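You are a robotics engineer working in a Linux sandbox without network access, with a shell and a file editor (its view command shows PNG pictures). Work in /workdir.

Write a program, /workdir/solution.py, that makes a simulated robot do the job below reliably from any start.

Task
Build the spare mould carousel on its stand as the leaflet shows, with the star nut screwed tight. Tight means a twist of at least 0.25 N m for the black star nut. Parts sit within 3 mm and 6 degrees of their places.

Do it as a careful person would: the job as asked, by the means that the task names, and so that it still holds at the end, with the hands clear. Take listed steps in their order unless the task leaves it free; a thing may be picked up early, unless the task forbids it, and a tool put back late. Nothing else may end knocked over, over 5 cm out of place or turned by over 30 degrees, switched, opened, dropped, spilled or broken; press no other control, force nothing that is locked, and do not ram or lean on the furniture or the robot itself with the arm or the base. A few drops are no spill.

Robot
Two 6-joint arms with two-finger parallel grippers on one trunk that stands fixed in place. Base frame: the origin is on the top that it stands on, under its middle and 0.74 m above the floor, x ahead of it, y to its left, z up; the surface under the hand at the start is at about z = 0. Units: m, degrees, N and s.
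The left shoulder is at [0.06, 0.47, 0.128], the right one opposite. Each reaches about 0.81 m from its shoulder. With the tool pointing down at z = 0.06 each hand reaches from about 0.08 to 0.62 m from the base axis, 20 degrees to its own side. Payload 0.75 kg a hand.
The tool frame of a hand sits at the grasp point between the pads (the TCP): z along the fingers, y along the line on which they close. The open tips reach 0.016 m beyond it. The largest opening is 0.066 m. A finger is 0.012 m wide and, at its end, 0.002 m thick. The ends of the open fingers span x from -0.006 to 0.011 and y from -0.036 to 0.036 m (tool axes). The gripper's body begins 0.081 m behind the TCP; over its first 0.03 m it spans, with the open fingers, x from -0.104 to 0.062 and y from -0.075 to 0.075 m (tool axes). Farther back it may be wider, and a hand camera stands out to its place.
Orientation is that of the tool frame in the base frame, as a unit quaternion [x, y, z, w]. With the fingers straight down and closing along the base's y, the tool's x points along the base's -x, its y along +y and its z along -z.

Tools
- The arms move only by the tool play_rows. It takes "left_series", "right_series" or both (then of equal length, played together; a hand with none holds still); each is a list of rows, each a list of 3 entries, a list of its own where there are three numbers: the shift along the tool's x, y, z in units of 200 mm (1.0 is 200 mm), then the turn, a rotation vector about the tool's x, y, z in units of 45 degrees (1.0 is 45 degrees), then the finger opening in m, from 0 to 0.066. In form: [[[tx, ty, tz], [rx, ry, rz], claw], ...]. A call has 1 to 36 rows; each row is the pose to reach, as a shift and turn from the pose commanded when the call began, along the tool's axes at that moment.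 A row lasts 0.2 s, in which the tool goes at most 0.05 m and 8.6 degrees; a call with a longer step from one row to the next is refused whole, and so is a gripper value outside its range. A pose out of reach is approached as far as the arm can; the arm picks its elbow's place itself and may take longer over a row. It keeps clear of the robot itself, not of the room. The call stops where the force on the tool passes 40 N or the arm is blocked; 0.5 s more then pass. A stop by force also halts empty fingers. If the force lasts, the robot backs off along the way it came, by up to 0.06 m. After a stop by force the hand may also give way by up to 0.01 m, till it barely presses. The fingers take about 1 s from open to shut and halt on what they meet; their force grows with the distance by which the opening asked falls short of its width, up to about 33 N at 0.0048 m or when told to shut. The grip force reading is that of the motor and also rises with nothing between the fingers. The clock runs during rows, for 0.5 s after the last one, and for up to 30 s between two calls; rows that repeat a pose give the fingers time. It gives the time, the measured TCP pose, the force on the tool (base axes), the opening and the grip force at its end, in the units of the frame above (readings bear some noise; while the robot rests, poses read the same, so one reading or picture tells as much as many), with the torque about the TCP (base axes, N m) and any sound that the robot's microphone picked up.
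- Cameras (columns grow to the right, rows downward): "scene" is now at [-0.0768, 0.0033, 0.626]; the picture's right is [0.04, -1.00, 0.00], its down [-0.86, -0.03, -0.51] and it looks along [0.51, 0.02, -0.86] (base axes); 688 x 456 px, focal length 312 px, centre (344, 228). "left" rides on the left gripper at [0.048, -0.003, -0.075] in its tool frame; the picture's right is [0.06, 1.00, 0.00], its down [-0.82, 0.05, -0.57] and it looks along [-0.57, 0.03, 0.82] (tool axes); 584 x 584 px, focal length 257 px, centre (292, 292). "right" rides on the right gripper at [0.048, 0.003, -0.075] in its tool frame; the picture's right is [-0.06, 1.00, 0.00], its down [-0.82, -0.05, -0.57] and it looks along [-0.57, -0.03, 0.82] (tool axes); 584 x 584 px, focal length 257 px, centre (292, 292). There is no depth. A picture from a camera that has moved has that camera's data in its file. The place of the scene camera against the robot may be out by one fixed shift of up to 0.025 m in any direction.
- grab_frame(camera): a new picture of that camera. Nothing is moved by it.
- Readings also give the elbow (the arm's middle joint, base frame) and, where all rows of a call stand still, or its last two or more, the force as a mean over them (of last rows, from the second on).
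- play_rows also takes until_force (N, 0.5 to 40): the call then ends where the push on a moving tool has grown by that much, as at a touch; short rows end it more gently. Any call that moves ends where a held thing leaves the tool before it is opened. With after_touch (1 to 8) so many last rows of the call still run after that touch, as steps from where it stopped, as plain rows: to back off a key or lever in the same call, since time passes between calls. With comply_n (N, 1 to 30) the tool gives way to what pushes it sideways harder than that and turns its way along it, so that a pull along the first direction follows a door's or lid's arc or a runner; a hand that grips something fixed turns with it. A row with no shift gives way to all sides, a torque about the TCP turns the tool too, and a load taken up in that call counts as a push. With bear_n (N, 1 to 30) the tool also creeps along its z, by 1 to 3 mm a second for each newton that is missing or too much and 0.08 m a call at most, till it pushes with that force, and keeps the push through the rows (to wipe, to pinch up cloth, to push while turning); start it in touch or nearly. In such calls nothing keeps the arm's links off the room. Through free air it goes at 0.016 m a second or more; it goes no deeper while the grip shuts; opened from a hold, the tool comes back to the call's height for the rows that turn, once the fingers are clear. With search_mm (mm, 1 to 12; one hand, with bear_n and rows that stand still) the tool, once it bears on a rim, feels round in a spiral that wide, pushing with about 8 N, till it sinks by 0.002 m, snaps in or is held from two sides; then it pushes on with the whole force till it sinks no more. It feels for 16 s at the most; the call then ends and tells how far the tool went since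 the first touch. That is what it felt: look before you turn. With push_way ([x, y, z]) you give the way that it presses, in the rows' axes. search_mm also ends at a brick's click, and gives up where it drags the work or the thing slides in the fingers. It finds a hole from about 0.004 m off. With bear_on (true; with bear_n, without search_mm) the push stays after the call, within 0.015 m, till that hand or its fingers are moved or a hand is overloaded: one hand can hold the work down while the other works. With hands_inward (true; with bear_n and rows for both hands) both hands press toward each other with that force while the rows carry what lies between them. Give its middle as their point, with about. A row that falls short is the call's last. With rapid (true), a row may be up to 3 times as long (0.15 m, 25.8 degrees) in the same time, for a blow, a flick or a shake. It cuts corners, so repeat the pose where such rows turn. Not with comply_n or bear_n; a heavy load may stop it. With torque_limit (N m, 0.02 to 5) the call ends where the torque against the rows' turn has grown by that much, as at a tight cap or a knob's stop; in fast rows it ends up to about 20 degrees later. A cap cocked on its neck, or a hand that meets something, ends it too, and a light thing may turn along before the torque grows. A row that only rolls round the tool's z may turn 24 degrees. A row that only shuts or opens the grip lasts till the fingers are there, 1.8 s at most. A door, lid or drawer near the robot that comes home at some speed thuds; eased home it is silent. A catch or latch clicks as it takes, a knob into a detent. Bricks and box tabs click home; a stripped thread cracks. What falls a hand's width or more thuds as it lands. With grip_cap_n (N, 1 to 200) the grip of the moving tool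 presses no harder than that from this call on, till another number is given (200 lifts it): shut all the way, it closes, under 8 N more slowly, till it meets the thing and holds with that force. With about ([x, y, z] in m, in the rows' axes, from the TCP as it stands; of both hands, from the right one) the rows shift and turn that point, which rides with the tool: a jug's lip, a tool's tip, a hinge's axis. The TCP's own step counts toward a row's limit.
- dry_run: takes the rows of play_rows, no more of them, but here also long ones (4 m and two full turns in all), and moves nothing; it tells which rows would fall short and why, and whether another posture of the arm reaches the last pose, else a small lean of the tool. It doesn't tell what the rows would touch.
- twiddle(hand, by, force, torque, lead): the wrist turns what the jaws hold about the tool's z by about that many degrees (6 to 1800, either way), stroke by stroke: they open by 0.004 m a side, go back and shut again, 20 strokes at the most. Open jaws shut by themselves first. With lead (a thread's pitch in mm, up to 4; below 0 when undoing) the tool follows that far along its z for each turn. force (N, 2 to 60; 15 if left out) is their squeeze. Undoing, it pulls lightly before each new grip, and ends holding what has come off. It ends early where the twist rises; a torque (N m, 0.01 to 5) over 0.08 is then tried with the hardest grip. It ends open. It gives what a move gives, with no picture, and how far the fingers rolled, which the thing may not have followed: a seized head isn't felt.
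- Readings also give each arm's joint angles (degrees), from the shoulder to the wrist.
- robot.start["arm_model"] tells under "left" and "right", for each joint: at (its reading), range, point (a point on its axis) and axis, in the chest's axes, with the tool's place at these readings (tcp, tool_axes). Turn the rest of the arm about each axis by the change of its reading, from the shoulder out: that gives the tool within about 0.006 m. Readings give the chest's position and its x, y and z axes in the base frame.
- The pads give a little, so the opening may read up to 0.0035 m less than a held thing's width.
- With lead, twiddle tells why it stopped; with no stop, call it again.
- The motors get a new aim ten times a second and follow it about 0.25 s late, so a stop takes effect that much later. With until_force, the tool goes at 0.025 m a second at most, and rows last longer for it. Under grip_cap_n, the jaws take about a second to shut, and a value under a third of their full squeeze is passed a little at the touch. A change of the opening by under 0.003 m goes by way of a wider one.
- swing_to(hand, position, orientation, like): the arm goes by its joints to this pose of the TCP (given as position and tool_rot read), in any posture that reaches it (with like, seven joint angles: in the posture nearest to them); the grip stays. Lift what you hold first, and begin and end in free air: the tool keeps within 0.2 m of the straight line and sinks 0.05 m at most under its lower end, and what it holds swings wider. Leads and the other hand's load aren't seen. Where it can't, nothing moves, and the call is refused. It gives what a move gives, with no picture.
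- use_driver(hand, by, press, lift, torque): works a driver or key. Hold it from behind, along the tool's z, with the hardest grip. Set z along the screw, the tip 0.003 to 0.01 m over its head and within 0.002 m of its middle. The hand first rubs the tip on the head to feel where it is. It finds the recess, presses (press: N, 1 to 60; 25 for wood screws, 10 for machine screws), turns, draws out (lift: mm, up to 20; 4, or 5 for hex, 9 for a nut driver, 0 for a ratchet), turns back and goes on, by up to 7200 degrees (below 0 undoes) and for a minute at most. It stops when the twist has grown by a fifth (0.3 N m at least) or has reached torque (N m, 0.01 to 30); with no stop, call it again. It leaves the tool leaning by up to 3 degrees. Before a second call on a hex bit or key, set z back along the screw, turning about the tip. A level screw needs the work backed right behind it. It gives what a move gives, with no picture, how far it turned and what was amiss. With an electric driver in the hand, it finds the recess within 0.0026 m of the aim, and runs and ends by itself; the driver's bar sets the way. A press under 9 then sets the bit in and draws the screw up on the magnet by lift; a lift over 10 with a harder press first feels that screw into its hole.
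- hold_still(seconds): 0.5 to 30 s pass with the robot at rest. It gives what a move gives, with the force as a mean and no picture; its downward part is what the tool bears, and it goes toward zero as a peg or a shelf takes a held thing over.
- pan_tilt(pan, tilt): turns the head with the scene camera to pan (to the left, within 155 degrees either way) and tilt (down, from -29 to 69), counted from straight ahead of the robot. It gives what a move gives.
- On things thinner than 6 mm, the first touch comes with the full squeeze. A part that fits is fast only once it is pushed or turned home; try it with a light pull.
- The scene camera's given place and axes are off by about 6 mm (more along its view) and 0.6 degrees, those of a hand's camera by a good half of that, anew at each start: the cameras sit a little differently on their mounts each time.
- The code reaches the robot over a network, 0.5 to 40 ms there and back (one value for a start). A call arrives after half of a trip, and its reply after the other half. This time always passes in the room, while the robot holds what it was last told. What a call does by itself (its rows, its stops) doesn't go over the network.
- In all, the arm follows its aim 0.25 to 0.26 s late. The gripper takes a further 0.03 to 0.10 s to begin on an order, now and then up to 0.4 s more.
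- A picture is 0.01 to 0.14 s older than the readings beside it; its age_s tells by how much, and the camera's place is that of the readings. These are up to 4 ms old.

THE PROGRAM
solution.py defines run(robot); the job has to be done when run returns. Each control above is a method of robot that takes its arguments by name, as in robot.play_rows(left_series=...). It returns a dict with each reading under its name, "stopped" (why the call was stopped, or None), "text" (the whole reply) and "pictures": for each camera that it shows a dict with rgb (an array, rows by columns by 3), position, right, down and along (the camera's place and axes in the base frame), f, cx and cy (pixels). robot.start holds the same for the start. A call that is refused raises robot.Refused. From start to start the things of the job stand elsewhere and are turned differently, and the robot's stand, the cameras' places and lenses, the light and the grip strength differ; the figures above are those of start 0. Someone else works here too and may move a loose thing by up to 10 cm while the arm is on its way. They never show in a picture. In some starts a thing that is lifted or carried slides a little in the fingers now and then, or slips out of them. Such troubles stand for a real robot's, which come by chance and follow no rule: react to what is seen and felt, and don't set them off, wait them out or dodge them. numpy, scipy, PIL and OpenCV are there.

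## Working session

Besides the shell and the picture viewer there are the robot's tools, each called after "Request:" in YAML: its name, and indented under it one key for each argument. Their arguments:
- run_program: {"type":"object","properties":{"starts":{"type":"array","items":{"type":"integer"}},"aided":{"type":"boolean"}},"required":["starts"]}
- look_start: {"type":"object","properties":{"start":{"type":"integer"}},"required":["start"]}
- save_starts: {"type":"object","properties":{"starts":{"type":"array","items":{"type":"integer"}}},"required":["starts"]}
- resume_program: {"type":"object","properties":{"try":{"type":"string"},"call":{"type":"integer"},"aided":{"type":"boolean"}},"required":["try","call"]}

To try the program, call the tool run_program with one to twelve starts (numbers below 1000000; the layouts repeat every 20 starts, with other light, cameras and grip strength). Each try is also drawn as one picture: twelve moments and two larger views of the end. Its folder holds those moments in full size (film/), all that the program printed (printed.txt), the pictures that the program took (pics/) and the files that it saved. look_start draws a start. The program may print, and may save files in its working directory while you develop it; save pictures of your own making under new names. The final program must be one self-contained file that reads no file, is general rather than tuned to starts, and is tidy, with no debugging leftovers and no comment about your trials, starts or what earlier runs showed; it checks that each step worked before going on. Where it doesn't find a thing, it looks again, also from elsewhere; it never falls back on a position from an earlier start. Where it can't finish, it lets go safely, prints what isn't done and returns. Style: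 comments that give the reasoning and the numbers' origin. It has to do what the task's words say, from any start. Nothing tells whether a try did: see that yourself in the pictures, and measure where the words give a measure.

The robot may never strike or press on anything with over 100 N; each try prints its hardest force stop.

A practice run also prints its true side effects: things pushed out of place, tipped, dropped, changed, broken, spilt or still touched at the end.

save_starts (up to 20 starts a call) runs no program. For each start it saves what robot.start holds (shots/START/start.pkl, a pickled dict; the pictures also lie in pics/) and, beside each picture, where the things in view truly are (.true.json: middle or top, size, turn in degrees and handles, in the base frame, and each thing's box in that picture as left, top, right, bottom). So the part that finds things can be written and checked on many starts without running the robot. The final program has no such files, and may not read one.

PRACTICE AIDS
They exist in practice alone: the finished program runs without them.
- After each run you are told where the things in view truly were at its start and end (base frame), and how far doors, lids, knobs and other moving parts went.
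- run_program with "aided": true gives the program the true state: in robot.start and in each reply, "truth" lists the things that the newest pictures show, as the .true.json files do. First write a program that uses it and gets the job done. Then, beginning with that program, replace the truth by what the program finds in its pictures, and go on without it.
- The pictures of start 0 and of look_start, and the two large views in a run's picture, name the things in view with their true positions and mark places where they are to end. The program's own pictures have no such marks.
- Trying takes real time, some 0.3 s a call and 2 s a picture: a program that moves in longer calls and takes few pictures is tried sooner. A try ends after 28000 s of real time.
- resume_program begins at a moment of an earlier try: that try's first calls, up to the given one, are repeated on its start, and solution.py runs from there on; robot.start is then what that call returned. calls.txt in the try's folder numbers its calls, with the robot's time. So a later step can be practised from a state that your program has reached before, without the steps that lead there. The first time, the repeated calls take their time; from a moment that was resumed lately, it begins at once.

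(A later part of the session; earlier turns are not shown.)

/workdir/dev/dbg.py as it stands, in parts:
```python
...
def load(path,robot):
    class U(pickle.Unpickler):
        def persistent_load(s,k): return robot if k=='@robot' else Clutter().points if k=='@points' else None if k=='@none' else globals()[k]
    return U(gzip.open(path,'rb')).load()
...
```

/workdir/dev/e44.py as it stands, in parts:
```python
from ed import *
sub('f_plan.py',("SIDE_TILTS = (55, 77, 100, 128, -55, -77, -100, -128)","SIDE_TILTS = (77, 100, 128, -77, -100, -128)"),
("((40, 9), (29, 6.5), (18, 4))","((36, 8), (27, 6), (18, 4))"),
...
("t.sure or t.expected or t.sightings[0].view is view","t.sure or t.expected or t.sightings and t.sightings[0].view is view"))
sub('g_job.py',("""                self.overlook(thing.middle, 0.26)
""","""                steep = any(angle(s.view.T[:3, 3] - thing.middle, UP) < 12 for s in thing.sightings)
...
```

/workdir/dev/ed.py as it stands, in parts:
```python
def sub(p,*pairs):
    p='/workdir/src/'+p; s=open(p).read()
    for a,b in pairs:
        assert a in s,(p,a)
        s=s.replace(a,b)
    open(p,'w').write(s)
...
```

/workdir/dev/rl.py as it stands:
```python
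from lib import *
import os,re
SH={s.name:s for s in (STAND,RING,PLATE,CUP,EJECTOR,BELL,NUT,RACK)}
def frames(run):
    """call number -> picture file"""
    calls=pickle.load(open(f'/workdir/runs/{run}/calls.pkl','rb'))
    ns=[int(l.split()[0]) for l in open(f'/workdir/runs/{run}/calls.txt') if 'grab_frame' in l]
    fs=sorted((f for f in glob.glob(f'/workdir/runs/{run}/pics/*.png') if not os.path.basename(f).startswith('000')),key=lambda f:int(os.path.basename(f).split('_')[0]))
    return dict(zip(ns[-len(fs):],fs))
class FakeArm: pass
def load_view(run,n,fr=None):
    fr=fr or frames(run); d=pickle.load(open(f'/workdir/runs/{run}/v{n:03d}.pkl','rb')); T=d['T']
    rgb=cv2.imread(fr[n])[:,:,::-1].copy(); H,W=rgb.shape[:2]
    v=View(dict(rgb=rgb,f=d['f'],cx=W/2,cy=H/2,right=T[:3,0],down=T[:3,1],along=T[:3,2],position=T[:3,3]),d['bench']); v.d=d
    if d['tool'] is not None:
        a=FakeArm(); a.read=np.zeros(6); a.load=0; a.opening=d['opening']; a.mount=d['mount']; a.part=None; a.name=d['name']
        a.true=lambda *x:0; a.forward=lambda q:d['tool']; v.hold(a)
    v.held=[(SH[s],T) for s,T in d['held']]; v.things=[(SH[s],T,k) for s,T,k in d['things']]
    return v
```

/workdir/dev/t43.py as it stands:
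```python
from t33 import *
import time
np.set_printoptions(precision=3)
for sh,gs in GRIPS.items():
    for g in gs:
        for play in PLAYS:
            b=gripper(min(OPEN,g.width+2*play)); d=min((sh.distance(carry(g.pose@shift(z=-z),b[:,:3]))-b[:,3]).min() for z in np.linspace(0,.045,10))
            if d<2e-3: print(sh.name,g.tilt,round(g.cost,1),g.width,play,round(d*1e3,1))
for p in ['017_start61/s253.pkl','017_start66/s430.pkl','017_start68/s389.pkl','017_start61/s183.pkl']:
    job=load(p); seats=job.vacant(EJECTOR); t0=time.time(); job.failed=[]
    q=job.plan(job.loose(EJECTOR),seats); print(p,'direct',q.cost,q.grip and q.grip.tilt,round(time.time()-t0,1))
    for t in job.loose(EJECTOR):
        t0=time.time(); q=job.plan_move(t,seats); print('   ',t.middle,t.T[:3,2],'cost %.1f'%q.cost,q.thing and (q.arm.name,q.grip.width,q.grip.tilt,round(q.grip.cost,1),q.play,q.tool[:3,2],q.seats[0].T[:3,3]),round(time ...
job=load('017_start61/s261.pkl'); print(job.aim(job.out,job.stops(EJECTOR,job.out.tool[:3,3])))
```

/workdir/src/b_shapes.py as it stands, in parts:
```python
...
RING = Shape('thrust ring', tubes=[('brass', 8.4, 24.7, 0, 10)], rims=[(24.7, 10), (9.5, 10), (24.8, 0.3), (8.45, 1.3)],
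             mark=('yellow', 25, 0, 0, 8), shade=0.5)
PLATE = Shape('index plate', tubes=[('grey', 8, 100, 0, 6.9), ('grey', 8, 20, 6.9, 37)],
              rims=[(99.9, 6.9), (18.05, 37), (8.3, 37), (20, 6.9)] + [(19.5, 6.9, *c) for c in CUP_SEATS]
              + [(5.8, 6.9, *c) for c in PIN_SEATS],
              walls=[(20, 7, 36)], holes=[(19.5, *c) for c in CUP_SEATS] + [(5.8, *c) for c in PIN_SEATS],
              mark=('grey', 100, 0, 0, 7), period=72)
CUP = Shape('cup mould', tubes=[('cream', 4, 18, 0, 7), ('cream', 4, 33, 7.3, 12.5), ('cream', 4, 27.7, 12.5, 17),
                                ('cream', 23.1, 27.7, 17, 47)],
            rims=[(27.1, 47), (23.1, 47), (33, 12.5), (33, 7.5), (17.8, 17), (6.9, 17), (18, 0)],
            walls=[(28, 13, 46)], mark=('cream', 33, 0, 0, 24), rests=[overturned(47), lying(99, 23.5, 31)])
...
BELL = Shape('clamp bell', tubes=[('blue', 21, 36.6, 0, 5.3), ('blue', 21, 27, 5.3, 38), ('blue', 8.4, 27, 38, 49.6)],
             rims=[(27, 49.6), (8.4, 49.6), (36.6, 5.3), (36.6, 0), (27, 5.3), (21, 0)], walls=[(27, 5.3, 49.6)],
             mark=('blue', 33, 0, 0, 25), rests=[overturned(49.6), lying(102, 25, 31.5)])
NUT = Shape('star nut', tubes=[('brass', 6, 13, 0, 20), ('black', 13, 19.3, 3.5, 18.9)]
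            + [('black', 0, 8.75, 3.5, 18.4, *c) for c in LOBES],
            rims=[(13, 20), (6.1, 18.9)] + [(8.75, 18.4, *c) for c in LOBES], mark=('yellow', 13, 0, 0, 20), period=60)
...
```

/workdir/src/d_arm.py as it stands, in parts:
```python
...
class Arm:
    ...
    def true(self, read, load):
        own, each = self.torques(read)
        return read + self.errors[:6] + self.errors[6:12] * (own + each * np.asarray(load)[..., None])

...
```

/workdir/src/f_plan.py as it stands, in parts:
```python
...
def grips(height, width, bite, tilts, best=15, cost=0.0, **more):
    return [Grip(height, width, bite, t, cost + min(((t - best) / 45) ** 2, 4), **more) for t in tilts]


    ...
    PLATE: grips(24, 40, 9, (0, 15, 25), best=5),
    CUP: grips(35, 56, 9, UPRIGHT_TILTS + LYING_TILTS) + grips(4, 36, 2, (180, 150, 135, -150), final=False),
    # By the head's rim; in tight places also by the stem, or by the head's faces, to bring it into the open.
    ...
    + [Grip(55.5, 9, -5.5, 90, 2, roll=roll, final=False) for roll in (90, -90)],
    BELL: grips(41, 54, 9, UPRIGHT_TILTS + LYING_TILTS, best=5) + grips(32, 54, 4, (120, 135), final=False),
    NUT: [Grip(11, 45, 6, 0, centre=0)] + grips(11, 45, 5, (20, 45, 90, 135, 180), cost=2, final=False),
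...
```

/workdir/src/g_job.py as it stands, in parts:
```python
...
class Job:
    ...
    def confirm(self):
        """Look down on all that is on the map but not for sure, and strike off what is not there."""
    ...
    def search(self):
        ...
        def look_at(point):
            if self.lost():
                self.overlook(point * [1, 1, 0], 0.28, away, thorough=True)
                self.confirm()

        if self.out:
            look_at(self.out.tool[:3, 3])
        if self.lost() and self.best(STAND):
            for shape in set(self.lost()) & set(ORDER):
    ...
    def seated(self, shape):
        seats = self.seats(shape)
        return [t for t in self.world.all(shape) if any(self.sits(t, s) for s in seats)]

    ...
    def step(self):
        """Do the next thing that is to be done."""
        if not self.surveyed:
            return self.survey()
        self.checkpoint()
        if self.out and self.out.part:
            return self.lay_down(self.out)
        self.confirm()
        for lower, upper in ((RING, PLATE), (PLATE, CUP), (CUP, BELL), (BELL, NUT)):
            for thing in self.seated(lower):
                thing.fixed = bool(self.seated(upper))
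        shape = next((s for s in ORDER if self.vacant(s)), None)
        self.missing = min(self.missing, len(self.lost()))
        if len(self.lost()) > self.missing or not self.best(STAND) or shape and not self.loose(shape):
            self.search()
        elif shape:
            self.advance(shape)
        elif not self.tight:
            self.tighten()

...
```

```bash
cd /workdir && cat src/c_view.py; cat dev/t33.py; cat dev/ed.py; cat dev/mt.py; ls dev
```

```text
# ---------------------------------------------------------------------------------------------------------------------
# Pictures
# ---------------------------------------------------------------------------------------------------------------------

# One finger in the tool frame (mm), y counted from its pad: (z, least x, most x, inner y, outer y), tip first.
FINGER = np.array([(16.5, -2, 9, 0, 2), (0, -8, 12, 1.5, 9.5), (-20, -16, 17, 3.5, 19), (-38, -24, 30, 5, 27),
                   (-50, -30, 32, 5, 28), (-81, -24, 24, 6, 28)]) * MM


class View:
    """A picture, its camera's pose, and the maps of colours and edges that are made from it."""

    def __init__(self, picture, bench=None):
        self.arm, self.joints, self.load, self.opening, self.tool = None, None, 0.0, None, None
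        self.held = []  # the shape and the pose of what the hands hold
        self.step = np.zeros(6)  # by which the camera's pose is off in this picture alone
        self.f = picture['f']
        self.centre = np.array([picture['cx'], picture['cy']]) - 0.5  # pixel indices count from a pixel's middle
        axes = np.stack([picture['right'], picture['down'], picture['along']], 1)
        self.given = self.T = pose(Rotation.from_matrix(axes).as_matrix(), picture['position'])
        self.rgb = picture['rgb']
        self.size = np.array(self.rgb.shape[1::-1])
        self.fingers = np.zeros(self.rgb.shape[:2], bool)
        rgb = cv2.GaussianBlur(self.rgb.astype(np.float32), (0, 0), 0.7)

        # The green bench mat is the reference that takes out each camera's brightness and colour cast. A camera's
        # first picture is a wide one, in which most of what is greenish is the mat; later ones start from that.
        logs = np.log(rgb + 4)
        some = logs[::3, ::3].reshape(-1, 3)
        if bench is None:
            bench = np.median(some[(some @ [-0.5, 1, -0.5] > 0.1) & (some[:, 1] > 3.8)], 0)
        for _ in range(3):
            off = some - bench
            mat = (np.hypot(off[:, 0] - off[:, 1], off[:, 2] - off[:, 1]) < 0.08) & (abs(off[:, 1]) < 0.5)
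            bench = np.median(some[mat], 0) if mat.mean() > 0.1 else bench
        self.bench = bench
        logs -= self.bench
        light, red, blue = logs[..., 1], logs[..., 0] - logs[..., 1], logs[..., 2] - logs[..., 1]
        # In these terms the mat is at (0, 0), and all that is grey or white at about (0.18, 0.16).
        self.colour = {
            'bench': (np.hypot(red, blue) < 0.11) & (light < 0.5) & (light > -0.8),
            'grey': (np.hypot(red - 0.17, blue - 0.165) < 0.085) & (light > -0.75),
            'cream': (red > 0.15) & (red < 0.34) & (blue < 0.055) & (blue > np.minimum(0.2 * light - 0.27, -0.1)),
            'yellow': (red > 0.1) & (red < 0.26 - 0.4 * blue) & (blue < np.clip(0.15 * light - 0.19, -0.22, -0.08)),
            'wood': (red > 0.33) & (red > 0.24 - 0.4 * blue) & (red < 0.8) & (blue < 0.02),
            'red': (red > 0.62) & (blue > -0.15),
            'blue': (blue > 0.3) & (red < 0.12),
            'black': (light < -0.35) & (np.hypot(red, blue) > 0.09) & (abs(blue - 0.1) < 0.2) & (red < 0.45),
        }
        self.colour['brass'] = self.colour['yellow'] | (rgb.max(2) > 235)  # mirroring the lamp, it glares white
        # A thin polished stem blurs with what is behind it.
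        self.colour['steel'] = ndimage.binary_dilation((np.hypot(red - 0.17, blue - 0.165) < 0.115) & (light > -0.6))
        # Brightness, green against purple, yellow against blue: grey things and highlights show only in the first.
        r, g, b = np.moveaxis(rgb / np.exp(self.bench + [0.18, 0, 0.16]).astype(np.float32), 2, 0) * 85
        self.planes = np.dstack([(r + g + b) / 1.7, 2.2 * g - 1.1 * (r + b), 1.1 * (r - b)])
        self.grains = {}

    def hold(self, arm):
        """Note that the camera rides on this arm, and blank what its fingers cover."""
        self.arm, self.joints, self.load, self.opening = arm, arm.read.copy(), arm.load, arm.opening
        self.place()
        if arm.part:
            self.held = [(arm.part, self.tool @ arm.in_hand)]
        mask = np.zeros(self.rgb.shape[:2], np.uint8)
        for side in (1, -1):
            corners = [[(x, side * (self.opening / 2 + y), z) for x in (x0, x1) for y in (y0, y1)]
                       for z, x0, x1, y0, y1 in FINGER]
            for lower, upper in zip(corners, corners[1:]):
                points = carry(inverse(arm.mount), np.array(lower + upper))
                points[:, 2] = np.maximum(points[:, 2], 4 * MM)
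                cv2.fillConvexPoly(mask, cv2.convexHull(self.pixels(points).round().astype(np.int32)), 1)
        self.fingers = cv2.dilate(mask, np.ones((5, 5), np.uint8)) > 0

    def place(self):
        """Take the camera's pose from its arm's present calibration."""
        self.T = self.given @ nudge(self.step)
        if self.arm:
            self.T = self.arm.forward(self.arm.true(self.joints, self.load)) @ self.arm.mount @ nudge(self.step)
            self.tool = self.T @ inverse(self.arm.mount)

    def fade(self):
        """Free the memory of the maps; the calibration needs only the camera's pose."""
        self.rgb = self.planes = self.colour = self.grains = self.fingers = None

    def pixels(self, points):
        """Of points in the camera's frame."""
        return points[..., :2] / np.maximum(points[..., 2:], 1e-3) * self.f + self.centre

    def project(self, points):
        return self.pixels(carry(inverse(self.T), points))

    def inside(self, uv, border=3):
        return ((uv > border) & (uv < self.size - 1 - border)).all(-1)

    def at(self, image, uv):
        u, v = np.moveaxis(np.clip(uv + 0.5, 0, self.size - 1).astype(int), -1, 0)
        return image[v, u]

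    def shows(self, points, others=()):
        """Which points are in the picture and hidden neither by the fingers nor by the other things."""
        uv = self.project(points)
        covered = self.at(self.fingers, uv)
        if self.arm:  # the camera sits between the fingers, so they cannot hide what they hold
            covered &= abs(carry(inverse(self.tool), points)[:, 1]) > self.opening / 2 + 1.5 * MM
        good = self.inside(uv) & ~covered
        for shape, T in others:
            back = inverse(T)
            good &= ~shape.hides(carry(back, points), carry(back, self.T[None, :3, 3])[0], -0.7 * MM)
        return good

    def edges(self, shape, T, pitch=3):
        """The edges that a thing turns to the camera. Those that run towards it blur into corners and are left out."""
        eye = (inverse(T) @ self.T)[:3, 3]
        points, ways = shape.outline(eye, pitch * length(eye - shape.middle) / self.f)
        keep = ~shape.hides(points, eye) & (abs(angle(ways, eye - points) - 90) < 65)
        return points[keep], ways[keep]

    def outline(self, shape, T, others=(), pitch=3):
        """The visible edge points of a thing (in its own frame), their pixels and the edges' normals there."""
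        points, ways = self.edges(shape, T, pitch)
        keep = self.shows(carry(T, points), others)
        points, ways = points[keep], ways[keep]
        uv = self.project(carry(T, points))
        along = self.project(carry(T, points + 1e-4 * ways)) - uv
        return points, uv, along[:, ::-1] * [1, -1] / (length(along)[:, None] + 1e-12)

    def skin(self, shape, T, others=()):
        """The visible points of a thing's surface, and the colours that they should have."""
        points = carry(T, shape.skin)
        keep = ~shape.hides(shape.skin, (inverse(T) @ self.T)[:3, 3]) & self.shows(points, others)
        return points[keep], shape.colours[keep]

    def cover(self, solids, grow):
        """For each pixel how far away the far side of the thing there is; 0 where there is none."""
        depths = np.zeros(self.rgb.shape[:2], np.float32)
        for shape, T in solids:
            for block in carry(inverse(self.T) @ T, shape.blocks.reshape(-1, 3)).reshape(shape.blocks.shape):
                if block[:, 2].min() > 0.01:
                    corners = cv2.convexHull(self.pixels(block).round().astype(np.int32))
                    cv2.fillConvexPoly(depths, corners, float(block[:, 2].max()))
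        return cv2.dilate(depths, np.ones((2 * grow + 1,) * 2, np.uint8))

    def colour_match(self, uv, colours):
        """The share of pixels with the right colour; each of a thing's colours counts alike, however small its patch."""
        shares = [self.at(self.colour[c], uv[..., colours == c, :]).mean(-1) for c in sorted(set(colours) - {''})]
        return np.mean(shares, 0) if shares else np.zeros(uv.shape[:-2])

    def shade(self, shape, T):
        """Highlights mislead only from near by, where they stand apart from the true edges, and not under the hand."""
        held = self.held and length(carry(inverse(self.tool) @ T, shape.middle[None])[0] - UP * 0.02) < 0.04
        return shape.shade if length(T[:3, 3] - self.T[:3, 3]) < 0.9 * MM * self.f and not held else max(shape.shade, 0.45)

    def grain(self, shade):
        """How clearly an edge runs at each pixel, as the cosine and sine of twice its normal's angle."""
        if shade not in self.grains:
            planes = self.planes * np.float32([shade, 1, 1])
            gx, gy = cv2.Sobel(planes, cv2.CV_32F, 1, 0) / 8, cv2.Sobel(planes, cv2.CV_32F, 0, 1) / 8
            xx, xy, yy = (cv2.GaussianBlur(m.sum(2), (0, 0), 1.0) for m in (gx * gx, gx * gy, gy * gy))
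            self.grains[shade] = np.dstack([xx - yy, 2 * xy]) / (xx + yy + 10)[..., None]  # 10: above the noise
        return self.grains[shade]

    def edge_match(self, uv, normals, shade):
        double = np.stack([normals[:, 0] ** 2 - normals[:, 1] ** 2, 2 * normals[:, 0] * normals[:, 1]], 1)
        return (self.at(self.grain(shade), uv) * double).sum(-1).mean(-1)

    def profiles(self, uv, normals, reach):
        """The picture along each normal in half pixels, averaged over three pixels along the edge."""
        steps = span(reach + 1, 0.5)
        total = 0
        for aside in (-1, 0, 1):
            at = ((uv + aside * normals[:, ::-1] * [1, -1])[:, None] + steps[:, None] * normals[:, None]).astype(np.float32)
            total = total + cv2.remap(self.planes, at[..., 0], at[..., 1], cv2.INTER_CUBIC, borderMode=cv2.BORDER_REPLICATE)
        return total / 3, steps


def peaks(slope, steps, reach):
    """For each row of slopes the place and the height of its best peak; strong and near ones are preferred."""
    left, mid, right = slope[:, :-2], slope[:, 1:-1], slope[:, 2:]
    merit = np.where((mid >= left) & (mid > right), np.sqrt(np.maximum(mid, 0)) * np.exp(-(steps[1:-1] / reach) ** 2), 0)
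    i, j = np.arange(len(slope)), merit.argmax(1)
    a, b, c = left[i, j], mid[i, j], right[i, j]
    between = np.clip(0.25 * (a - c) / np.minimum(a - 2 * b + c, -1e-6), -0.25, 0.25)
    return steps[1:-1][j] + between, np.where(merit.max(1) > 0, b, 0)


class Sighting:
    """A thing's pose as one picture gives it.

    seen: the pose in the camera's frame, which stays true when the calibration changes
    root: turns a small step in the thing's own frame into multiples of the sighting's uncertainty
    edges, colours: the shares of its visible outline and surface that the picture bears out
    shown: the share of its outline that is in sight
    """

    def __init__(self, view, shape, T, information, edges, colours, shown):
        self.view, self.shape, self.seen = view, shape, inverse(view.T) @ T
        self.edges, self.colours, self.shown, self.miss = edges, colours, shown, 0.0
        # However sharp the picture, the models are good to 0.2 degrees and 0.15 mm only.
        floor = np.diag(np.r_[np.radians([0.2] * 3), [0.15 * MM] * 3] ** 2)
        values, vectors = np.linalg.eigh(information @ np.linalg.inv(np.eye(6) + floor @ information))
        self.root = (vectors * np.sqrt(np.maximum(values, 0))).T
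        self.merit, self.good = edges + 0.5 * colours, edges > 0.45 and colours > 0.3 and edges + colours > 1
        self.range = length(self.middle - view.T[:3, 3])

    @property
    def T(self):
        return self.view.T @ self.seen

    @property
    def middle(self):
        return carry(self.T, self.shape.middle[None])[0]


def best_shift(view, shape, T, shifts, others=()):
    """Of the shifted poses the one that agrees best with the picture's edges and colours, after its score."""
    points, _, normals = view.outline(shape, T, others, pitch=4)
    if len(points) < 10:
        return -1.0, T
    skin, colours = view.skin(shape, T, others)
    score = view.edge_match(view.project(carry(T, points)[None] + shifts[:, None]), normals, view.shade(shape, T))
    score = score + 0.6 * view.colour_match(view.project(skin[None] + shifts[:, None]), colours)
    return score.max(), pose(at=shifts[score.argmax()]) @ T


def fit(view, shape, T, others=(), slack=(10, 10, 10, 0.02, 0.02, 0.02), about=None, reaches=(5, 3.5, 2.5, 2, 2)):
    """Move a pose till the thing's outline lies on the picture's edges; None if too little of it shows.

    slack is how far the pose may be out beforehand, in degrees and m along the axes of the pose 'about'.
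    """
    about = pose(at=carry(T, shape.middle[None])[0]) if about is None else about
    prior = np.diag(1 / np.r_[np.radians(slack[:3]), slack[3:]] ** 2)
    local, moved = inverse(about) @ T, np.zeros(6)
    probes, shade = nudge(np.eye(6) * 1e-5), view.shade(shape, T)
    faint = min(3.5, 1.5 + 5 * shade)  # the least slope of an edge; the mat's own grain is mostly one of brightness
    for reach in reaches:
        points, uv, normals = view.outline(shape, T, others)
        if len(points) < 12:
            return None
        profile, steps = view.profiles(uv, normals, reach)
        off, strength = peaks(length((profile[:, 2:] - profile[:, :-2]) * [shade, 1, 1]), steps[1:-1], reach)
        found, trust = uv + off[:, None] * normals, np.clip((strength / faint - 0.55) / 3, 0, 1)

        def misses(poses):
            return ((view.project(carry(poses, points)) - found) * normals).sum(-1)

        for _ in range(3):
            miss = misses(T)
            slope = ((misses(about @ nudge(moved + np.eye(6) * 1e-5) @ local) - miss) / 1e-5).T
            # Neighbouring points err alike, so each counts as if it were good to 1.5 px only.
            weight = trust / (1 + (miss / (0.25 * reach)) ** 2) / 1.5 ** 2
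            moved -= np.linalg.solve(slope.T @ (slope * weight[:, None]) + prior, slope.T @ (weight * miss) + prior @ moved)
            T = about @ nudge(moved) @ local
    miss = misses(T)
    slope = ((misses(T @ probes) - miss) / 1e-5).T
    skin, colours = view.skin(shape, T, others)
    pixel = length(about[:3, 3] - view.T[:3, 3]) / view.f
    hits = (abs(miss) < max(1, 0.7 * MM / pixel)) & (strength > faint)  # the models leave out bevels of that size
    return Sighting(view, shape, T, slope.T @ (slope * weight[:, None]), hits.mean(),
                    float(view.colour_match(view.project(skin), colours)), len(points) / len(view.edges(shape, T)[0]))


def best_fit(view, shape, starts, shifts, others=(), tries=3, allowed=lambda T: True, **limits):
    """The best sighting from among these poses, each with any of the shifts."""
    rough = sorted((best_shift(view, shape, T, shifts, others) for T in starts), key=lambda r: -r[0])
    fits = [fit(view, shape, T, others, **limits) for score, T in rough[:tries] if score > 0.15]
    return max((s for s in fits if s and allowed(s.T)), key=lambda s: s.merit, default=None)


def find_mount(view, arm):
    """The camera's true place on the gripper, from the edges of the dark fingers in its picture.

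    The mount is off by about 2.5 mm and 0.25 degrees. That matters most, since each grasp is aimed from this camera.
    """
    tip_near, tip_far, root_far, root_near = np.array([(8.35, 0.47, 17.24), (-1.52, 0, 16.03), (-23.03, 6.05, -43.0),
                                                       (13.89, 14.4, -12.0)]) * MM + [0, arm.opening / 2, 0]
    points, ways, outward = [], [], []
    for a, b, shares, sign in ((tip_near, tip_far, np.linspace(0.25, 0.75, 4), 1), (tip_far, root_far, np.linspace(0.05, 0.85, 24), 1),
                               (tip_near, root_near, np.linspace(0.08, 0.9, 20), -1)):
        for side in (1, -1):
            points.append((a + shares[:, None] * (b - a)) * [1, side, 1])
            ways.append(np.tile((b - a) * [1, side, 1], (len(shares), 1)))
            outward += [sign * side] * len(shares)
    points, ways, outward = np.vstack(points), np.vstack(ways), np.array(outward)[:, None]
    prior = np.diag(1 / np.r_[np.radians([0.25] * 3), [2.5 * MM] * 3] ** 2)
    step = np.zeros(6)

    def pixels(steps, of=points):
        return view.pixels(carry(inverse(arm.mount @ nudge(steps)), of))

    for reach in (40, 30, 20, 12, 8, 5, 4):
        uv = pixels(step)
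        along = pixels(step, points + 1e-3 * ways) - uv
        normals = along[:, ::-1] * [-1, 1] * outward / length(along)[:, None]
        profile, steps = view.profiles(uv, normals, reach)
        light = profile[..., 0]
        dark = np.roll(light, 6, 1)[:, 1:-1] < 80  # 3 px inside the edge; the mat reads 134
        rise = light[:, 2:] - light[:, :-2]
        off, strength = peaks(np.minimum(rise, 17) * dark + 0.05 * rise, steps[1:-1], reach)
        found = uv + off[:, None] * normals
        for _ in range(3):
            miss = ((pixels(step) - found) * normals).sum(1)
            slope = ((((pixels(step + np.eye(6) * 1e-5) - found) * normals).sum(-1) - miss) / 1e-5).T
            weight = np.clip(strength / 13, 0, 1) ** 2 / (1 + (miss / (0.15 * reach)) ** 2)
            step -= np.linalg.solve(slope.T @ (slope * weight[:, None]) + prior, slope.T @ (weight * miss) + prior @ step)
    return arm.mount @ nudge(step), np.mean((abs(miss) < 1) & (strength > 4))
from rl import *
import gzip,sys
src=open('/workdir/dev/dbg.py').read()
def load(path):
    class R: 
        class Refused(Exception): pass
    class U(pickle.Unpickler):
        def persistent_load(s,k): return R if k=='@robot' else Clutter().points if k=='@points' else None if k=='@none' else globals()[k]
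        def find_class(s,m,n): return globals()[n] if n in globals() and isinstance(globals()[n],type) else super().find_class(m,n)
    job=U(gzip.open('/workdir/runs/'+path,'rb')).load()
    for t in job.world.things: t.__dict__.setdefault('sure',True)
    return job
def calls(run): return pickle.load(open(f'/workdir/runs/{run}/calls.pkl','rb'))
def clutter_pic(job,k=5):
    h=job.world.clutter.heights(); im=cv2.applyColorMap((np.sqrt(h/.29)*255).astype(np.uint8),cv2.COLORMAP_JET); im[h==0]=0
    im=cv2.resize(im,None,fx=k,fy=k,interpolation=cv2.INTER_NEAREST)
    def px(p): return tuple((((p[:2]-BENCH[0])/Clutter.CELL+.5)*k).astype(int)[::-1].tolist())
    for t in job.world.things:
        for p in carry(t.T,t.shape.hull): cv2.circle(im,px(p),1,(255,255,255))
    return im,px
if __name__=='__main__':
    np.set_printoptions(precision=3)
    job=load('016_start47/s250.pkl'); im,px=clutter_pic(job); arm=job.arms[1]
    for i,(n,k,r) in enumerate(calls('016_start47'),1):
        if 252<i<290 and 'right_position' in r:
            arm.note(r); u,e,w,t=arm.links(arm.true(arm.read,0)); print(i,n,'elbow',e[:3,3],'wrist',w[:3,3],'tool',t[:3,3],arm.read.round(),bool(r['stopped']))
            if r['stopped']:
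                for a,b in((u,e),(e,w),(w,t)): cv2.line(im,px(a[:3,3]),px(b[:3,3]),(255,0,255),2)
    cv2.imwrite('/workdir/view/a.png',im[::-1,::-1])
def sub(p,*pairs):
    p='/workdir/src/'+p; s=open(p).read()
    for a,b in pairs:
        assert a in s,(p,a)
        s=s.replace(a,b)
    open(p,'w').write(s)
def between(p,a,b,new):
    p='/workdir/src/'+p; s=open(p).read(); i=s.index(a); j=s.index(b,i) if b else len(s)
    open(p,'w').write(s[:i]+new+s[j:])
import cv2,numpy as np,sys,glob
def mont(files,out,cols=3,flip=True,crop=None,scale=1,label=True):
    ims=[]
    for f in files:
        im=cv2.imread(f) if isinstance(f,str) else f
        if flip and im.shape[0]==584: im=im[::-1,::-1]
        if crop: im=im[crop[1]:crop[3],crop[0]:crop[2]]
        im=np.ascontiguousarray(im)
        if scale!=1: im=cv2.resize(im,None,fx=scale,fy=scale,interpolation=cv2.INTER_CUBIC if scale>1 else cv2.INTER_AREA)
        if label and isinstance(f,str): cv2.putText(im,f.split('/')[-1][:-4],(5,18),0,0.55,(0,255,255),1)
        ims.append(im)
    H=max(i.shape[0] for i in ims);W=max(i.shape[1] for i in ims)
    ims=[cv2.copyMakeBorder(i,0,H-i.shape[0],0,W-i.shape[1],0) for i in ims]
    while len(ims)%cols: ims.append(np.zeros_like(ims[0]))
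    cv2.imwrite(out,np.vstack([np.hstack(ims[r:r+cols]) for r in range(0,len(ims),cols)]))
bad.pkl
d5.pkl
dbg.py
e40.py
e41.py
e42.py
e43.py
e44.py
ed.py
fi.pkl
fit0.py
geo.py
kin.py
lib.py
mt.py
p1.py
p2.py
p3.py
p4.pkl
p4.py
refine.py
rl.py
t1.py
t10.py
t11.py
t12.py
t13.py
t14.py
t15.py
t16.py
t17.py
t18.py
t19.py
t2.py
t20.py
t21.py
t22.py
t23.py
t24.py
t25.py
t3.py
t30.py
t31.py
t32.py
t33.py
t34.py
t35.py
t36.pkl
t36.py
t37.py
t38.py
t39.py
t4.py
t40.py
t41.py
t42.py
t43.py
t5.py
t6.py
t7.py
t8.py
t9.py
w0.pkl
x1.py
x2.py
x3.py
```

```bash
cd /workdir/dev && python3 - <<'E'
from ed import *
sub('f_plan.py',("grips(4, 36, 2, (180, 150, 135, -150), final=False),","grips(2.5, 36, 2, (180, 165, -165), final=False),"),
 ("grips(32, 54, 4, (120, 135), final=False)","grips(32, 54, 4, (120,), final=False)"))
sub('g_job.py',("""        self.confirm()
        for lower, upper in ((RING, PLATE), (PLATE, CUP), (CUP, BELL), (BELL, NUT)):
            for thing in self.seated(lower):
                thing.fixed = bool(self.seated(upper))
""","""        for lower, upper in ((RING, PLATE), (PLATE, CUP), (CUP, BELL), (BELL, NUT)):
            for thing in self.seated(lower):  # what has a part on it can neither move nor be seen well
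                thing.fixed = bool(self.seated(upper))
                thing.sure |= thing.fixed
        self.confirm()
"""))
E
cat lib.py rl.py | head -60; cd /workdir; python3 build.py dbg.py; cd dev; timeout 500 python3 t43.py; ls /workdir/shots; python3 - <<'E'
import json,glob
d=json.load(open(glob.glob('/workdir/shots/1/pics/*scene.true.json')[0]))
print(json.dumps(d)[:1500])
E
```

```text
import glob,pickle,json
exec(''.join(open(f).read() for f in sorted(glob.glob('/workdir/src/[a-x]_*.py'))))
from mt import mont
np.set_printoptions(precision=4,suppress=True,linewidth=200)
def draw(view,shape,T,size=300,pad=12,others=(),text=None):
    _,uv,_=view.outline(shape,T,others,pitch=3); H,W=view.rgb.shape[:2]
    if len(uv)==0: uv=view.project(T[None,:3,3])
    c=(uv.min(0)+uv.max(0))/2; r=int(max(np.ptp(uv,axis=0))/2+pad); lo=(c-r).astype(int); k=size/(2*r)
    M=np.array([[k,0,-lo[0]*k+(k-1)/2],[0,k,-lo[1]*k+(k-1)/2]]); im=cv2.warpAffine(view.rgb[:,:,::-1],M,(size,size),flags=cv2.INTER_CUBIC)
    for u in uv: cv2.circle(im,tuple((((u-lo+.5)*k-.5)*16).astype(int).tolist()),10,(255,0,255),-1,cv2.LINE_AA,4)
    if H==584: im=np.ascontiguousarray(im[::-1,::-1])
    if text: cv2.putText(im,text,(3,14),0,.45,(0,255,255))
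    return im
def overlay(view,items):
    im=view.rgb[:,:,::-1].copy()
    for shape,T in items:
        for u in view.outline(shape,T,pitch=3)[1]: cv2.circle(im,tuple((u*16).astype(int).tolist()),9,(255,0,255),-1,cv2.LINE_AA,4)
    return im
def classes(view):
    C={'bench':(0,120,0),'grey':(160,160,160),'cream':(150,255,255),'brass':(0,160,255),'wood':(30,70,130),'red':(0,0,255),'blue':(255,0,0),'black':(90,0,90)}
    im=np.zeros_like(view.rgb)
    for k,c in C.items(): im[view.colour[k]]=c
    return im
def start(i): return pickle.load(open(f'/workdir/shots/{i}/start.pkl','rb'))
def truth(i): return json.load(open(f'/workdir/shots/{i}/pics/000_scene.true.json'))['things']
def survey_log(i,run='009'):
    log=pickle.load(open(f'/workdir/runs/{run}_start{i}/log.pkl','rb'))
    class R: start=log[0][1]
    arms=[Arm(R,n) for n in('left','right')]
    for a in arms: a.bracket=find_mount(View(R.start['pictures'][a.name]),a)[0]
    def views():
        for tag,r in log[1:]:
            if tag=='move':
                for a in arms: a.note(r)
                continue
            v=View(r['pictures'][tag],View(R.start['pictures'][tag]).bench); v.truth=r.get('truth')
            if tag!='scene': v.hold(arms[tag=='right'])
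            yield v
    return arms,views()
def all_truth(i):
    import re
    T={}
    for c in('scene','left','right'):
        for t in json.load(open(f'/workdir/shots/{i%20}/pics/000_{c}.true.json'))['things']: T[tuple(t['centre'])]=t
    return list(T.values())
from lib import *
import os,re
SH={s.name:s for s in (STAND,RING,PLATE,CUP,EJECTOR,BELL,NUT,RACK)}
def frames(run):
    """call number -> picture file"""
    calls=pickle.load(open(f'/workdir/runs/{run}/calls.pkl','rb'))
    ns=[int(l.split()[0]) for l in open(f'/workdir/runs/{run}/calls.txt') if 'grab_frame' in l]
    fs=sorted((f for f in glob.glob(f'/workdir/runs/{run}/pics/*.png') if not os.path.basename(f).startswith('000')),key=lambda f:int(os.path.basename(f).split('_')[0]))
    return dict(zip(ns[-len(fs):],fs))
class FakeArm: pass
def load_view(run,n,fr=None):
    fr=fr or frames(run); d=pickle.load(open(f'/workdir/runs/{run}/v{n:03d}.pkl','rb')); T=d['T']
    rgb=cv2.imread(fr[n])[:,:,::-1].copy(); H,W=rgb.shape[:2]
    v=View(dict(rgb=rgb,f=d['f'],cx=W/2,cy=H/2,right=T[:3,0],down=T[:3,1],along=T[:3,2],position=T[:3,3]),d['bench']); v.d=d
    if d['tool'] is not None:
2095 lines
cup mould 165 4.0 0.036000000000000004 0.007 1.6
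cup mould 165 4.0 0.036000000000000004 0.0035 1.6
cup mould -165 4.0 0.036000000000000004 0.007 1.4
cup mould -165 4.0 0.036000000000000004 0.0035 1.4
ejector 77 2.3 0.0078 0.007 1.7
ejector 77 2.3 0.0078 0.0035 0.7
ejector 90 2 0.009000000000000001 0.007 1.4
ejector 90 2 0.009000000000000001 0.0035 1.4
ejector 90 2 0.009000000000000001 0.007 1.4
ejector 90 2 0.009000000000000001 0.0035 1.4
017_start61/s253.pkl direct inf None 1.9
    [ 0.299 -0.368  0.011] [ 0.127 -0.964  0.232] cost 5.9 ('right', 0.009000000000000001, 90, 2, 0.007, array([ 0.286, -0.188, -0.94 ]), array([ 0.271, -0.2  ,  0.004])) 4.8
    [ 0.43  -0.111  0.03 ] [ 0.001  0.001 -1.   ] cost 9.2 ('right', 0.0078, 128, 3.5, 0.007, array([ 0.748,  0.252, -0.615]), array([ 0.339, -0.179,  0.004])) 3.6
017_start66/s430.pkl direct inf None 1.7
    [ 0.382 -0.355  0.012] [-0.557  0.793  0.247] cost 8.3 ('right', 0.0078, 77, 2.6, 0.007, array([-0.013,  0.018, -1.   ]), array([ 0.299, -0.201,  0.004])) 4.4
017_start68/s389.pkl direct inf None 1.8
    [ 0.399 -0.346  0.01 ] [-0.859 -0.447  0.25 ] cost 7.6 ('right', 0.009000000000000001, 90, 2, 0.007, array([-0.222, -0.115, -0.968]), array([ 0.311, -0.2  ,  0.004])) 4.0
    [ 0.475 -0.268  0.026] [ 0.037  0.028 -0.999] cost 9.4 ('right', 0.0078, 128, 3.5, 0.007, array([ 0.597, -0.523, -0.609]), array([ 0.319, -0.179,  0.004])) 3.4
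017_start61/s183.pkl direct 2.3960769422601906 35 3.5
    [ 0.169 -0.289  0.011] [-0.348  0.906  0.242] cost 3.5 ('right', 0.0324, 45, 0.0, 0.007, array([ 0.185, -0.481, -0.857]), array([ 0.12 , -0.309,  0.004])) 4.8
    [ 0.256 -0.097  0.011] [-0.22   0.942  0.255] cost 5.8 ('right', 0.009000000000000001, 90, 2, 0.007, array([-0.058,  0.248, -0.967]), array([ 0.269, -0.12 ,  0.004])) 5.8
    [ 0.299 -0.368  0.01 ] [ 0.127 -0.964  0.232] cost 5.8 ('right', 0.009000000000000001, 90, 2, 0.007, array([ 0.286, -0.188, -0.94 ]), array([ 0.251, -0.2  ,  0.004])) 4.9
    [ 0.358 -0.141  0.01 ] [ 0.653 -0.718  0.241] cost 3.7 ('right', 0.0324, 55, 0.1, 0.007, array([-0.242,  0.266, -0.933]), array([ 0.319, -0.201,  0.004])) 5.0
    [ 0.43  -0.111  0.03 ] [-0.007  0.009 -1.   ] cost 9.6 ('right', 0.0078, 128, 3.5, 0.007, array([ 0.711,  0.337, -0.618]), array([ 0.259, -0.179,  0.004])) 3.7
(<lib.Seat object at 0x7f4dc46ad940>, array([[ 0.793,  0.609,  0.   ,  0.   ],
       [-0.609,  0.793,  0.   ,  0.   ],
       [ 0.   ,  0.   ,  1.   ,  0.   ],
       [ 0.   ,  0.   ,  0.   ,  1.   ]]))
0
1
10
11
12
13
14
15
16
17
18
19
2
3
4
5
6
7
8
9
{"time_s": 0.0, "things": [{"name": "brass thrust ring", "centre": [0.588, 0.39, 0.005], "size": [0.05, 0.05, 0.01], "yaw": 96.0, "tilt": 0, "foot_top_z": [0.0, 0.01], "box": [212, 159, 230, 173]}, {"name": "index plate", "centre": [0.18, 0.209, 0.019], "size": [0.2, 0.2, 0.037], "yaw": 112.0, "tilt": 0, "foot_top_z": [0.0, 0.037], "box": [202, 259, 298, 349]}, {"name": "nylon cup mould", "centre": [0.462, -0.157, 0.024], "size": [0.066, 0.066, 0.047], "yaw": -124.0, "tilt": 0, "foot_top_z": [0.0, 0.047], "box": [400, 186, 426, 214]}, {"name": "brass ejector", "centre": [0.317, -0.026, 0.016], "size": [0.033, 0.033, 0.06], "yaw": -2.0, "tilt": 89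, "foot_top_z": [0.0, 0.033], "box": [350, 240, 376, 255]}, {"name": "nylon cup mould", "centre": [0.492, -0.38, 0.024], "size": [0.066, 0.066, 0.047], "yaw": 151.0, "tilt": 0, "foot_top_z": [0.0, 0.047], "box": [482, 180, 512, 208]}, {"name": "brass ejector", "centre": [0.167, -0.29, 0.011], "size": [0.033, 0.033, 0.06], "yaw": -163.0, "tilt": 75, "foot_top_z": [-0.017, 0.039], "box": [474, 309, 502, 326]}, {"name": "nylon cup mould", "centre": [0.102, 0.02, 0.024], "size": [0.066, 0.066, 0.047], "yaw": -14.0, "tilt": 0, "foot_top_z": [0.0, 0.047], "box": [320, 320, 354, 359]}, {"name": "brass ejector", "centre": [0.253, -0.099, 0.011], "size": [0.033, 0.033, 0.06], "yaw": -165.0, "tilt": 75, "foot_top_z": [-0.015, 0.037], "box": [380, 266, 407, 282]}, {"name": "nylon cup mould", "centre": [0.143, -0.143, 0.024], "size": [0.066, 0.06
```

Request:
run_program:
  starts: [81,86,88,87]
  aided: true

```text
start 81: the program ran to its end; ended at 1026 s after 421 calls; force stops 0; side effects: none; picture: runs/018_start81/film.png
truly, at the start (base frame, m): brass thrust ring middle [0.588, 0.39, 0.005], turned 96.0 degrees; index plate middle [0.18, 0.209, 0.019], turned 112.0 degrees; nylon cup mould middle [0.462, -0.157, 0.024], turned -124.0 degrees; brass ejector middle [0.317, -0.026, 0.016], turned -2.0 degrees; nylon cup mould middle [0.492, -0.38, 0.024], turned 151.0 degrees; brass ejector middle [0.167, -0.29, 0.011], turned -163.0 degrees; nylon cup mould middle [0.102, 0.02, 0.024], turned -14.0 degrees; brass ejector middle [0.253, -0.099, 0.011], turned -165.0 degrees; nylon cup mould middle [0.143, -0.143, 0.024], turned -160.0 degrees; brass ejector middle [0.296, -0.37, 0.011], turned 10.0 degrees; nylon cup mould middle [0.273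, -0.214, 0.024], turned -156.0 degrees; brass ejector middle [0.38, -0.034, 0.011], turned 28.0 degrees; blue clamp bell middle [0.556, -0.27, 0.025], turned -24.0 degrees; black star nut middle [0.426, 0.154, 0.01], turned 28.0 degrees; carousel leaflet middle [0.622, 0.054, 0.133], turned -90.0 degrees
truly, at the end (base frame, m): index plate middle [0.32, 0.05, 0.078], turned 126.0 degrees; nylon cup mould middle [0.34, 0.113, 0.083], turned -137.0 degrees; brass ejector middle [0.267, 0.088, 0.057], turned 115.0 degrees; nylon cup mould middle [0.386, 0.05, 0.083], turned -62.0 degrees; brass ejector middle [0.386, 0.05, 0.057], turned 120.0 degrees; nylon cup mould middle [0.266, 0.088, 0.084], turned 13.0 degrees; brass ejector middle [0.267, 0.01, 0.057], turned 106.0 degrees; nylon cup mould middle [0.341, -0.013, 0.084], turned -128.0 degrees; brass ejector middle [0.341, -0.014, 0.057], turned -161.0 degrees; nylon cup mould middle [0.267, 0.01, 0.084], turned -170.0 degrees; brass ejector middle [0.34, 0.113, 0.057], turned 140.0 degrees; blue clamp bell middle [0.32, 0.05, 0.098], turned 22.0 degrees; black star nut middle [0.32, 0.05, 0.133], turned -145.0 degrees; guide pillar middle [0.42, 0.455, 0.066], turned -90.0 degrees; guide pillar middle [0.42, 0.505, 0.066], turned -90.0 degrees; brass guide bush middle [0.337, 0.47, 0.013], turned -90.0 degrees
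The carousel is built and its nut is tight.

start 86: the program ran to its end; ended at 1056 s after 410 calls; force stops 0; side effects: none; picture: runs/018_start86/film.png
truly, at the start (base frame, m): brass thrust ring middle [0.445, 0.092, 0.005], turned 28.0 degrees; index plate middle [0.139, 0.266, 0.019], turned 137.0 degrees; nylon cup mould middle [0.146, 0.042, 0.024], turned -103.0 degrees; brass ejector middle [0.286, -0.027, 0.011], turned 76.0 degrees; nylon cup mould middle [0.154, -0.068, 0.024], turned 19.0 degrees; brass ejector middle [0.578, -0.299, 0.011], turned 161.0 degrees; nylon cup mould middle [0.271, -0.118, 0.024], turned -57.0 degrees; brass ejector middle [0.082, -0.161, 0.011], turned -84.0 degrees; nylon cup mould middle [0.313, -0.219, 0.024], turned -76.0 degrees; brass ejector middle [0.375, -0.36, 0.011], turned -142.0 degrees; nylon cup mould middle [0.405, -0.041, 0.024], turned 12.0 degrees; brass ejector middle [0.513, -0.345, 0.011], turned -5.0 degrees; blue clamp bell middle [0.449, -0.211, 0.025], turned -20.0 degrees; black star nut middle [0.562, 0.375, 0.01], turned 36.0 degrees; guide pillar middle [0.42, 0.455, 0.066], turned -90.0 degrees; guide pillar middle [0.42, 0.505, 0.066], turned -90.0 degrees
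truly, at the end (base frame, m): index plate middle [0.32, 0.05, 0.078], turned -161.0 degrees; nylon cup mould middle [0.266, 0.088, 0.084], turned -81.0 degrees; brass ejector middle [0.266, 0.088, 0.057], turned 130.0 degrees; nylon cup mould middle [0.341, -0.013, 0.084], turned 49.0 degrees; brass ejector middle [0.386, 0.051, 0.057], turned -135.0 degrees; nylon cup mould middle [0.267, 0.011, 0.084], turned -71.0 degrees; brass ejector middle [0.34, 0.112, 0.057], turned 164.0 degrees; nylon cup mould middle [0.34, 0.113, 0.084], turned -159.0 degrees; brass ejector middle [0.267, 0.01, 0.057], turned -143.0 degrees; nylon cup mould middle [0.386, 0.051, 0.083], turned -17.0 degrees; brass ejector middle [0.341, -0.013, 0.057], turned -153.0 degrees; blue clamp bell middle [0.32, 0.05, 0.098], turned -20.0 degrees; black star nut middle [0.32, 0.05, 0.133], turned 109.0 degrees; guide pillar middle [0.42, 0.455, 0.066], turned -90.0 degrees; guide pillar middle [0.42, 0.505, 0.066], turned -90.0 degrees; brass guide bush middle [0.337, 0.47, 0.013], turned -90.0 degrees
Trying again: the index plate is not where it was.
Trying again: no free way.
Trying again: the ejector cannot be set as it is held.
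The carousel is built and its nut is tight.

start 88: the program ran to its end; ended at 1123 s after 470 calls; force stops 0; side effects: none; picture: runs/018_start88/film.png
truly, at the start (base frame, m): brass thrust ring middle [0.524, 0.333, 0.005], turned 148.0 degrees; index plate middle [0.218, 0.209, 0.019], turned -41.0 degrees; nylon cup mould middle [0.155, -0.007, 0.024], turned -109.0 degrees; brass ejector middle [0.223, -0.225, 0.011], turned -86.0 degrees; nylon cup mould middle [0.192, -0.124, 0.024], turned -132.0 degrees; brass ejector middle [0.574, -0.375, 0.011], turned 97.0 degrees; nylon cup mould middle [0.567, -0.268, 0.024], turned 52.0 degrees; brass ejector middle [0.395, -0.345, 0.011], turned -68.0 degrees; nylon cup mould middle [0.313, -0.113, 0.024], turned -5.0 degrees; brass ejector middle [0.038, -0.174, 0.011], turned 176.0 degrees; nylon cup mould middle [0.209, -0.414, 0.024], turned -66.0 degrees; brass ejector middle [0.282, -0.008, 0.011], turned -108.0 degrees; blue clamp bell middle [0.42, -0.103, 0.025], turned -71.0 degrees; black star nut middle [0.415, 0.098, 0.01], turned -152.0 degrees; carousel leaflet middle [0.61, 0.053, 0.133], turned -91.0 degrees; curling punch leaflet middle [0.404, -0.65, 0.133], turned -90.0 degrees
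truly, at the end (base frame, m): index plate middle [0.32, 0.05, 0.078], turned -17.0 degrees; nylon cup mould middle [0.267, 0.088, 0.084], turned -89.0 degrees; brass ejector middle [0.34, 0.114, 0.057], turned 145.0 degrees; nylon cup mould middle [0.341, -0.013, 0.083], turned -92.0 degrees; brass ejector middle [0.342, -0.013, 0.057], turned -104.0 degrees; nylon cup mould middle [0.267, 0.011, 0.083], turned 87.0 degrees; brass ejector middle [0.267, 0.011, 0.057], turned -173.0 degrees; nylon cup mould middle [0.34, 0.114, 0.084], turned -72.0 degrees; brass ejector middle [0.266, 0.089, 0.057], turned -92.0 degrees; nylon cup mould middle [0.387, 0.051, 0.084], turned 136.0 degrees; brass ejector middle [0.387, 0.051, 0.057], turned -115.0 degrees; blue clamp bell middle [0.32, 0.05, 0.098], turned -59.0 degrees; black star nut middle [0.32, 0.05, 0.133], turned 51.0 degrees; guide pillar middle [0.42, 0.455, 0.066], turned -90.0 degrees; guide pillar middle [0.42, 0.505, 0.066], turned -90.0 degrees; brass guide bush middle [0.337, 0.47, 0.013], turned -90.0 degrees
Trying again: the index plate has slipped out of the fingers.
Trying again: the star nut is not where it was.
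The carousel is built and its nut is tight.

start 87: the program ran to its end; ended at 971 s after 387 calls; force stops 0; side effects: none; picture: runs/018_start87/film.png
truly, at the start (base frame, m): brass thrust ring middle [0.348, 0.373, 0.005], turned 176.0 degrees; index plate middle [0.162, 0.216, 0.019], turned 118.0 degrees; nylon cup mould middle [0.052, -0.225, 0.024], turned -22.0 degrees; brass ejector middle [0.564, -0.369, 0.011], turned -43.0 degrees; nylon cup mould middle [0.2, -0.162, 0.024], turned -91.0 degrees; brass ejector middle [0.286, -0.104, 0.011], turned 78.0 degrees; nylon cup mould middle [0.124, 0.011, 0.024], turned -133.0 degrees; brass ejector middle [0.365, 0.002, 0.016], turned 11.0 degrees; nylon cup mould middle [0.196, -0.377, 0.024], turned -5.0 degrees; brass ejector middle [0.09, -0.106, 0.011], turned 114.0 degrees; nylon cup mould middle [0.611, -0.207, 0.024], turned -141.0 degrees; brass ejector middle [0.339, -0.187, 0.011], turned -138.0 degrees; blue clamp bell middle [0.434, -0.149, 0.025], turned 116.0 degrees; black star nut middle [0.348, 0.163, 0.01], turned -45.0 degrees; carousel leaflet middle [0.616, 0.084, 0.133], turned -89.0 degrees
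truly, at the end (base frame, m): index plate middle [0.32, 0.05, 0.078], turned 126.0 degrees; nylon cup mould middle [0.267, 0.011, 0.084], turned -46.0 degrees; brass ejector middle [0.266, 0.088, 0.057], turned 103.0 degrees; nylon cup mould middle [0.386, 0.05, 0.084], turned -125.0 degrees; brass ejector middle [0.386, 0.051, 0.057], turned -170.0 degrees; nylon cup mould middle [0.266, 0.088, 0.083], turned -104.0 degrees; brass ejector middle [0.34, -0.013, 0.057], turned -147.0 degrees; nylon cup mould middle [0.34, -0.012, 0.084], turned -91.0 degrees; brass ejector middle [0.267, 0.011, 0.057], turned 42.0 degrees; nylon cup mould middle [0.34, 0.112, 0.083], turned -63.0 degrees; brass ejector middle [0.341, 0.112, 0.057], turned 167.0 degrees; blue clamp bell middle [0.32, 0.05, 0.098], turned 110.0 degrees; black star nut middle [0.32, 0.05, 0.133], turned 172.0 degrees; guide pillar middle [0.42, 0.455, 0.066], turned -90.0 degrees; guide pillar middle [0.42, 0.505, 0.066], turned -90.0 degrees; brass guide bush middle [0.337, 0.47, 0.013], turned -90.0 degrees
Trying again: the star nut is not where it was.
The carousel is built and its nut is tight.
```

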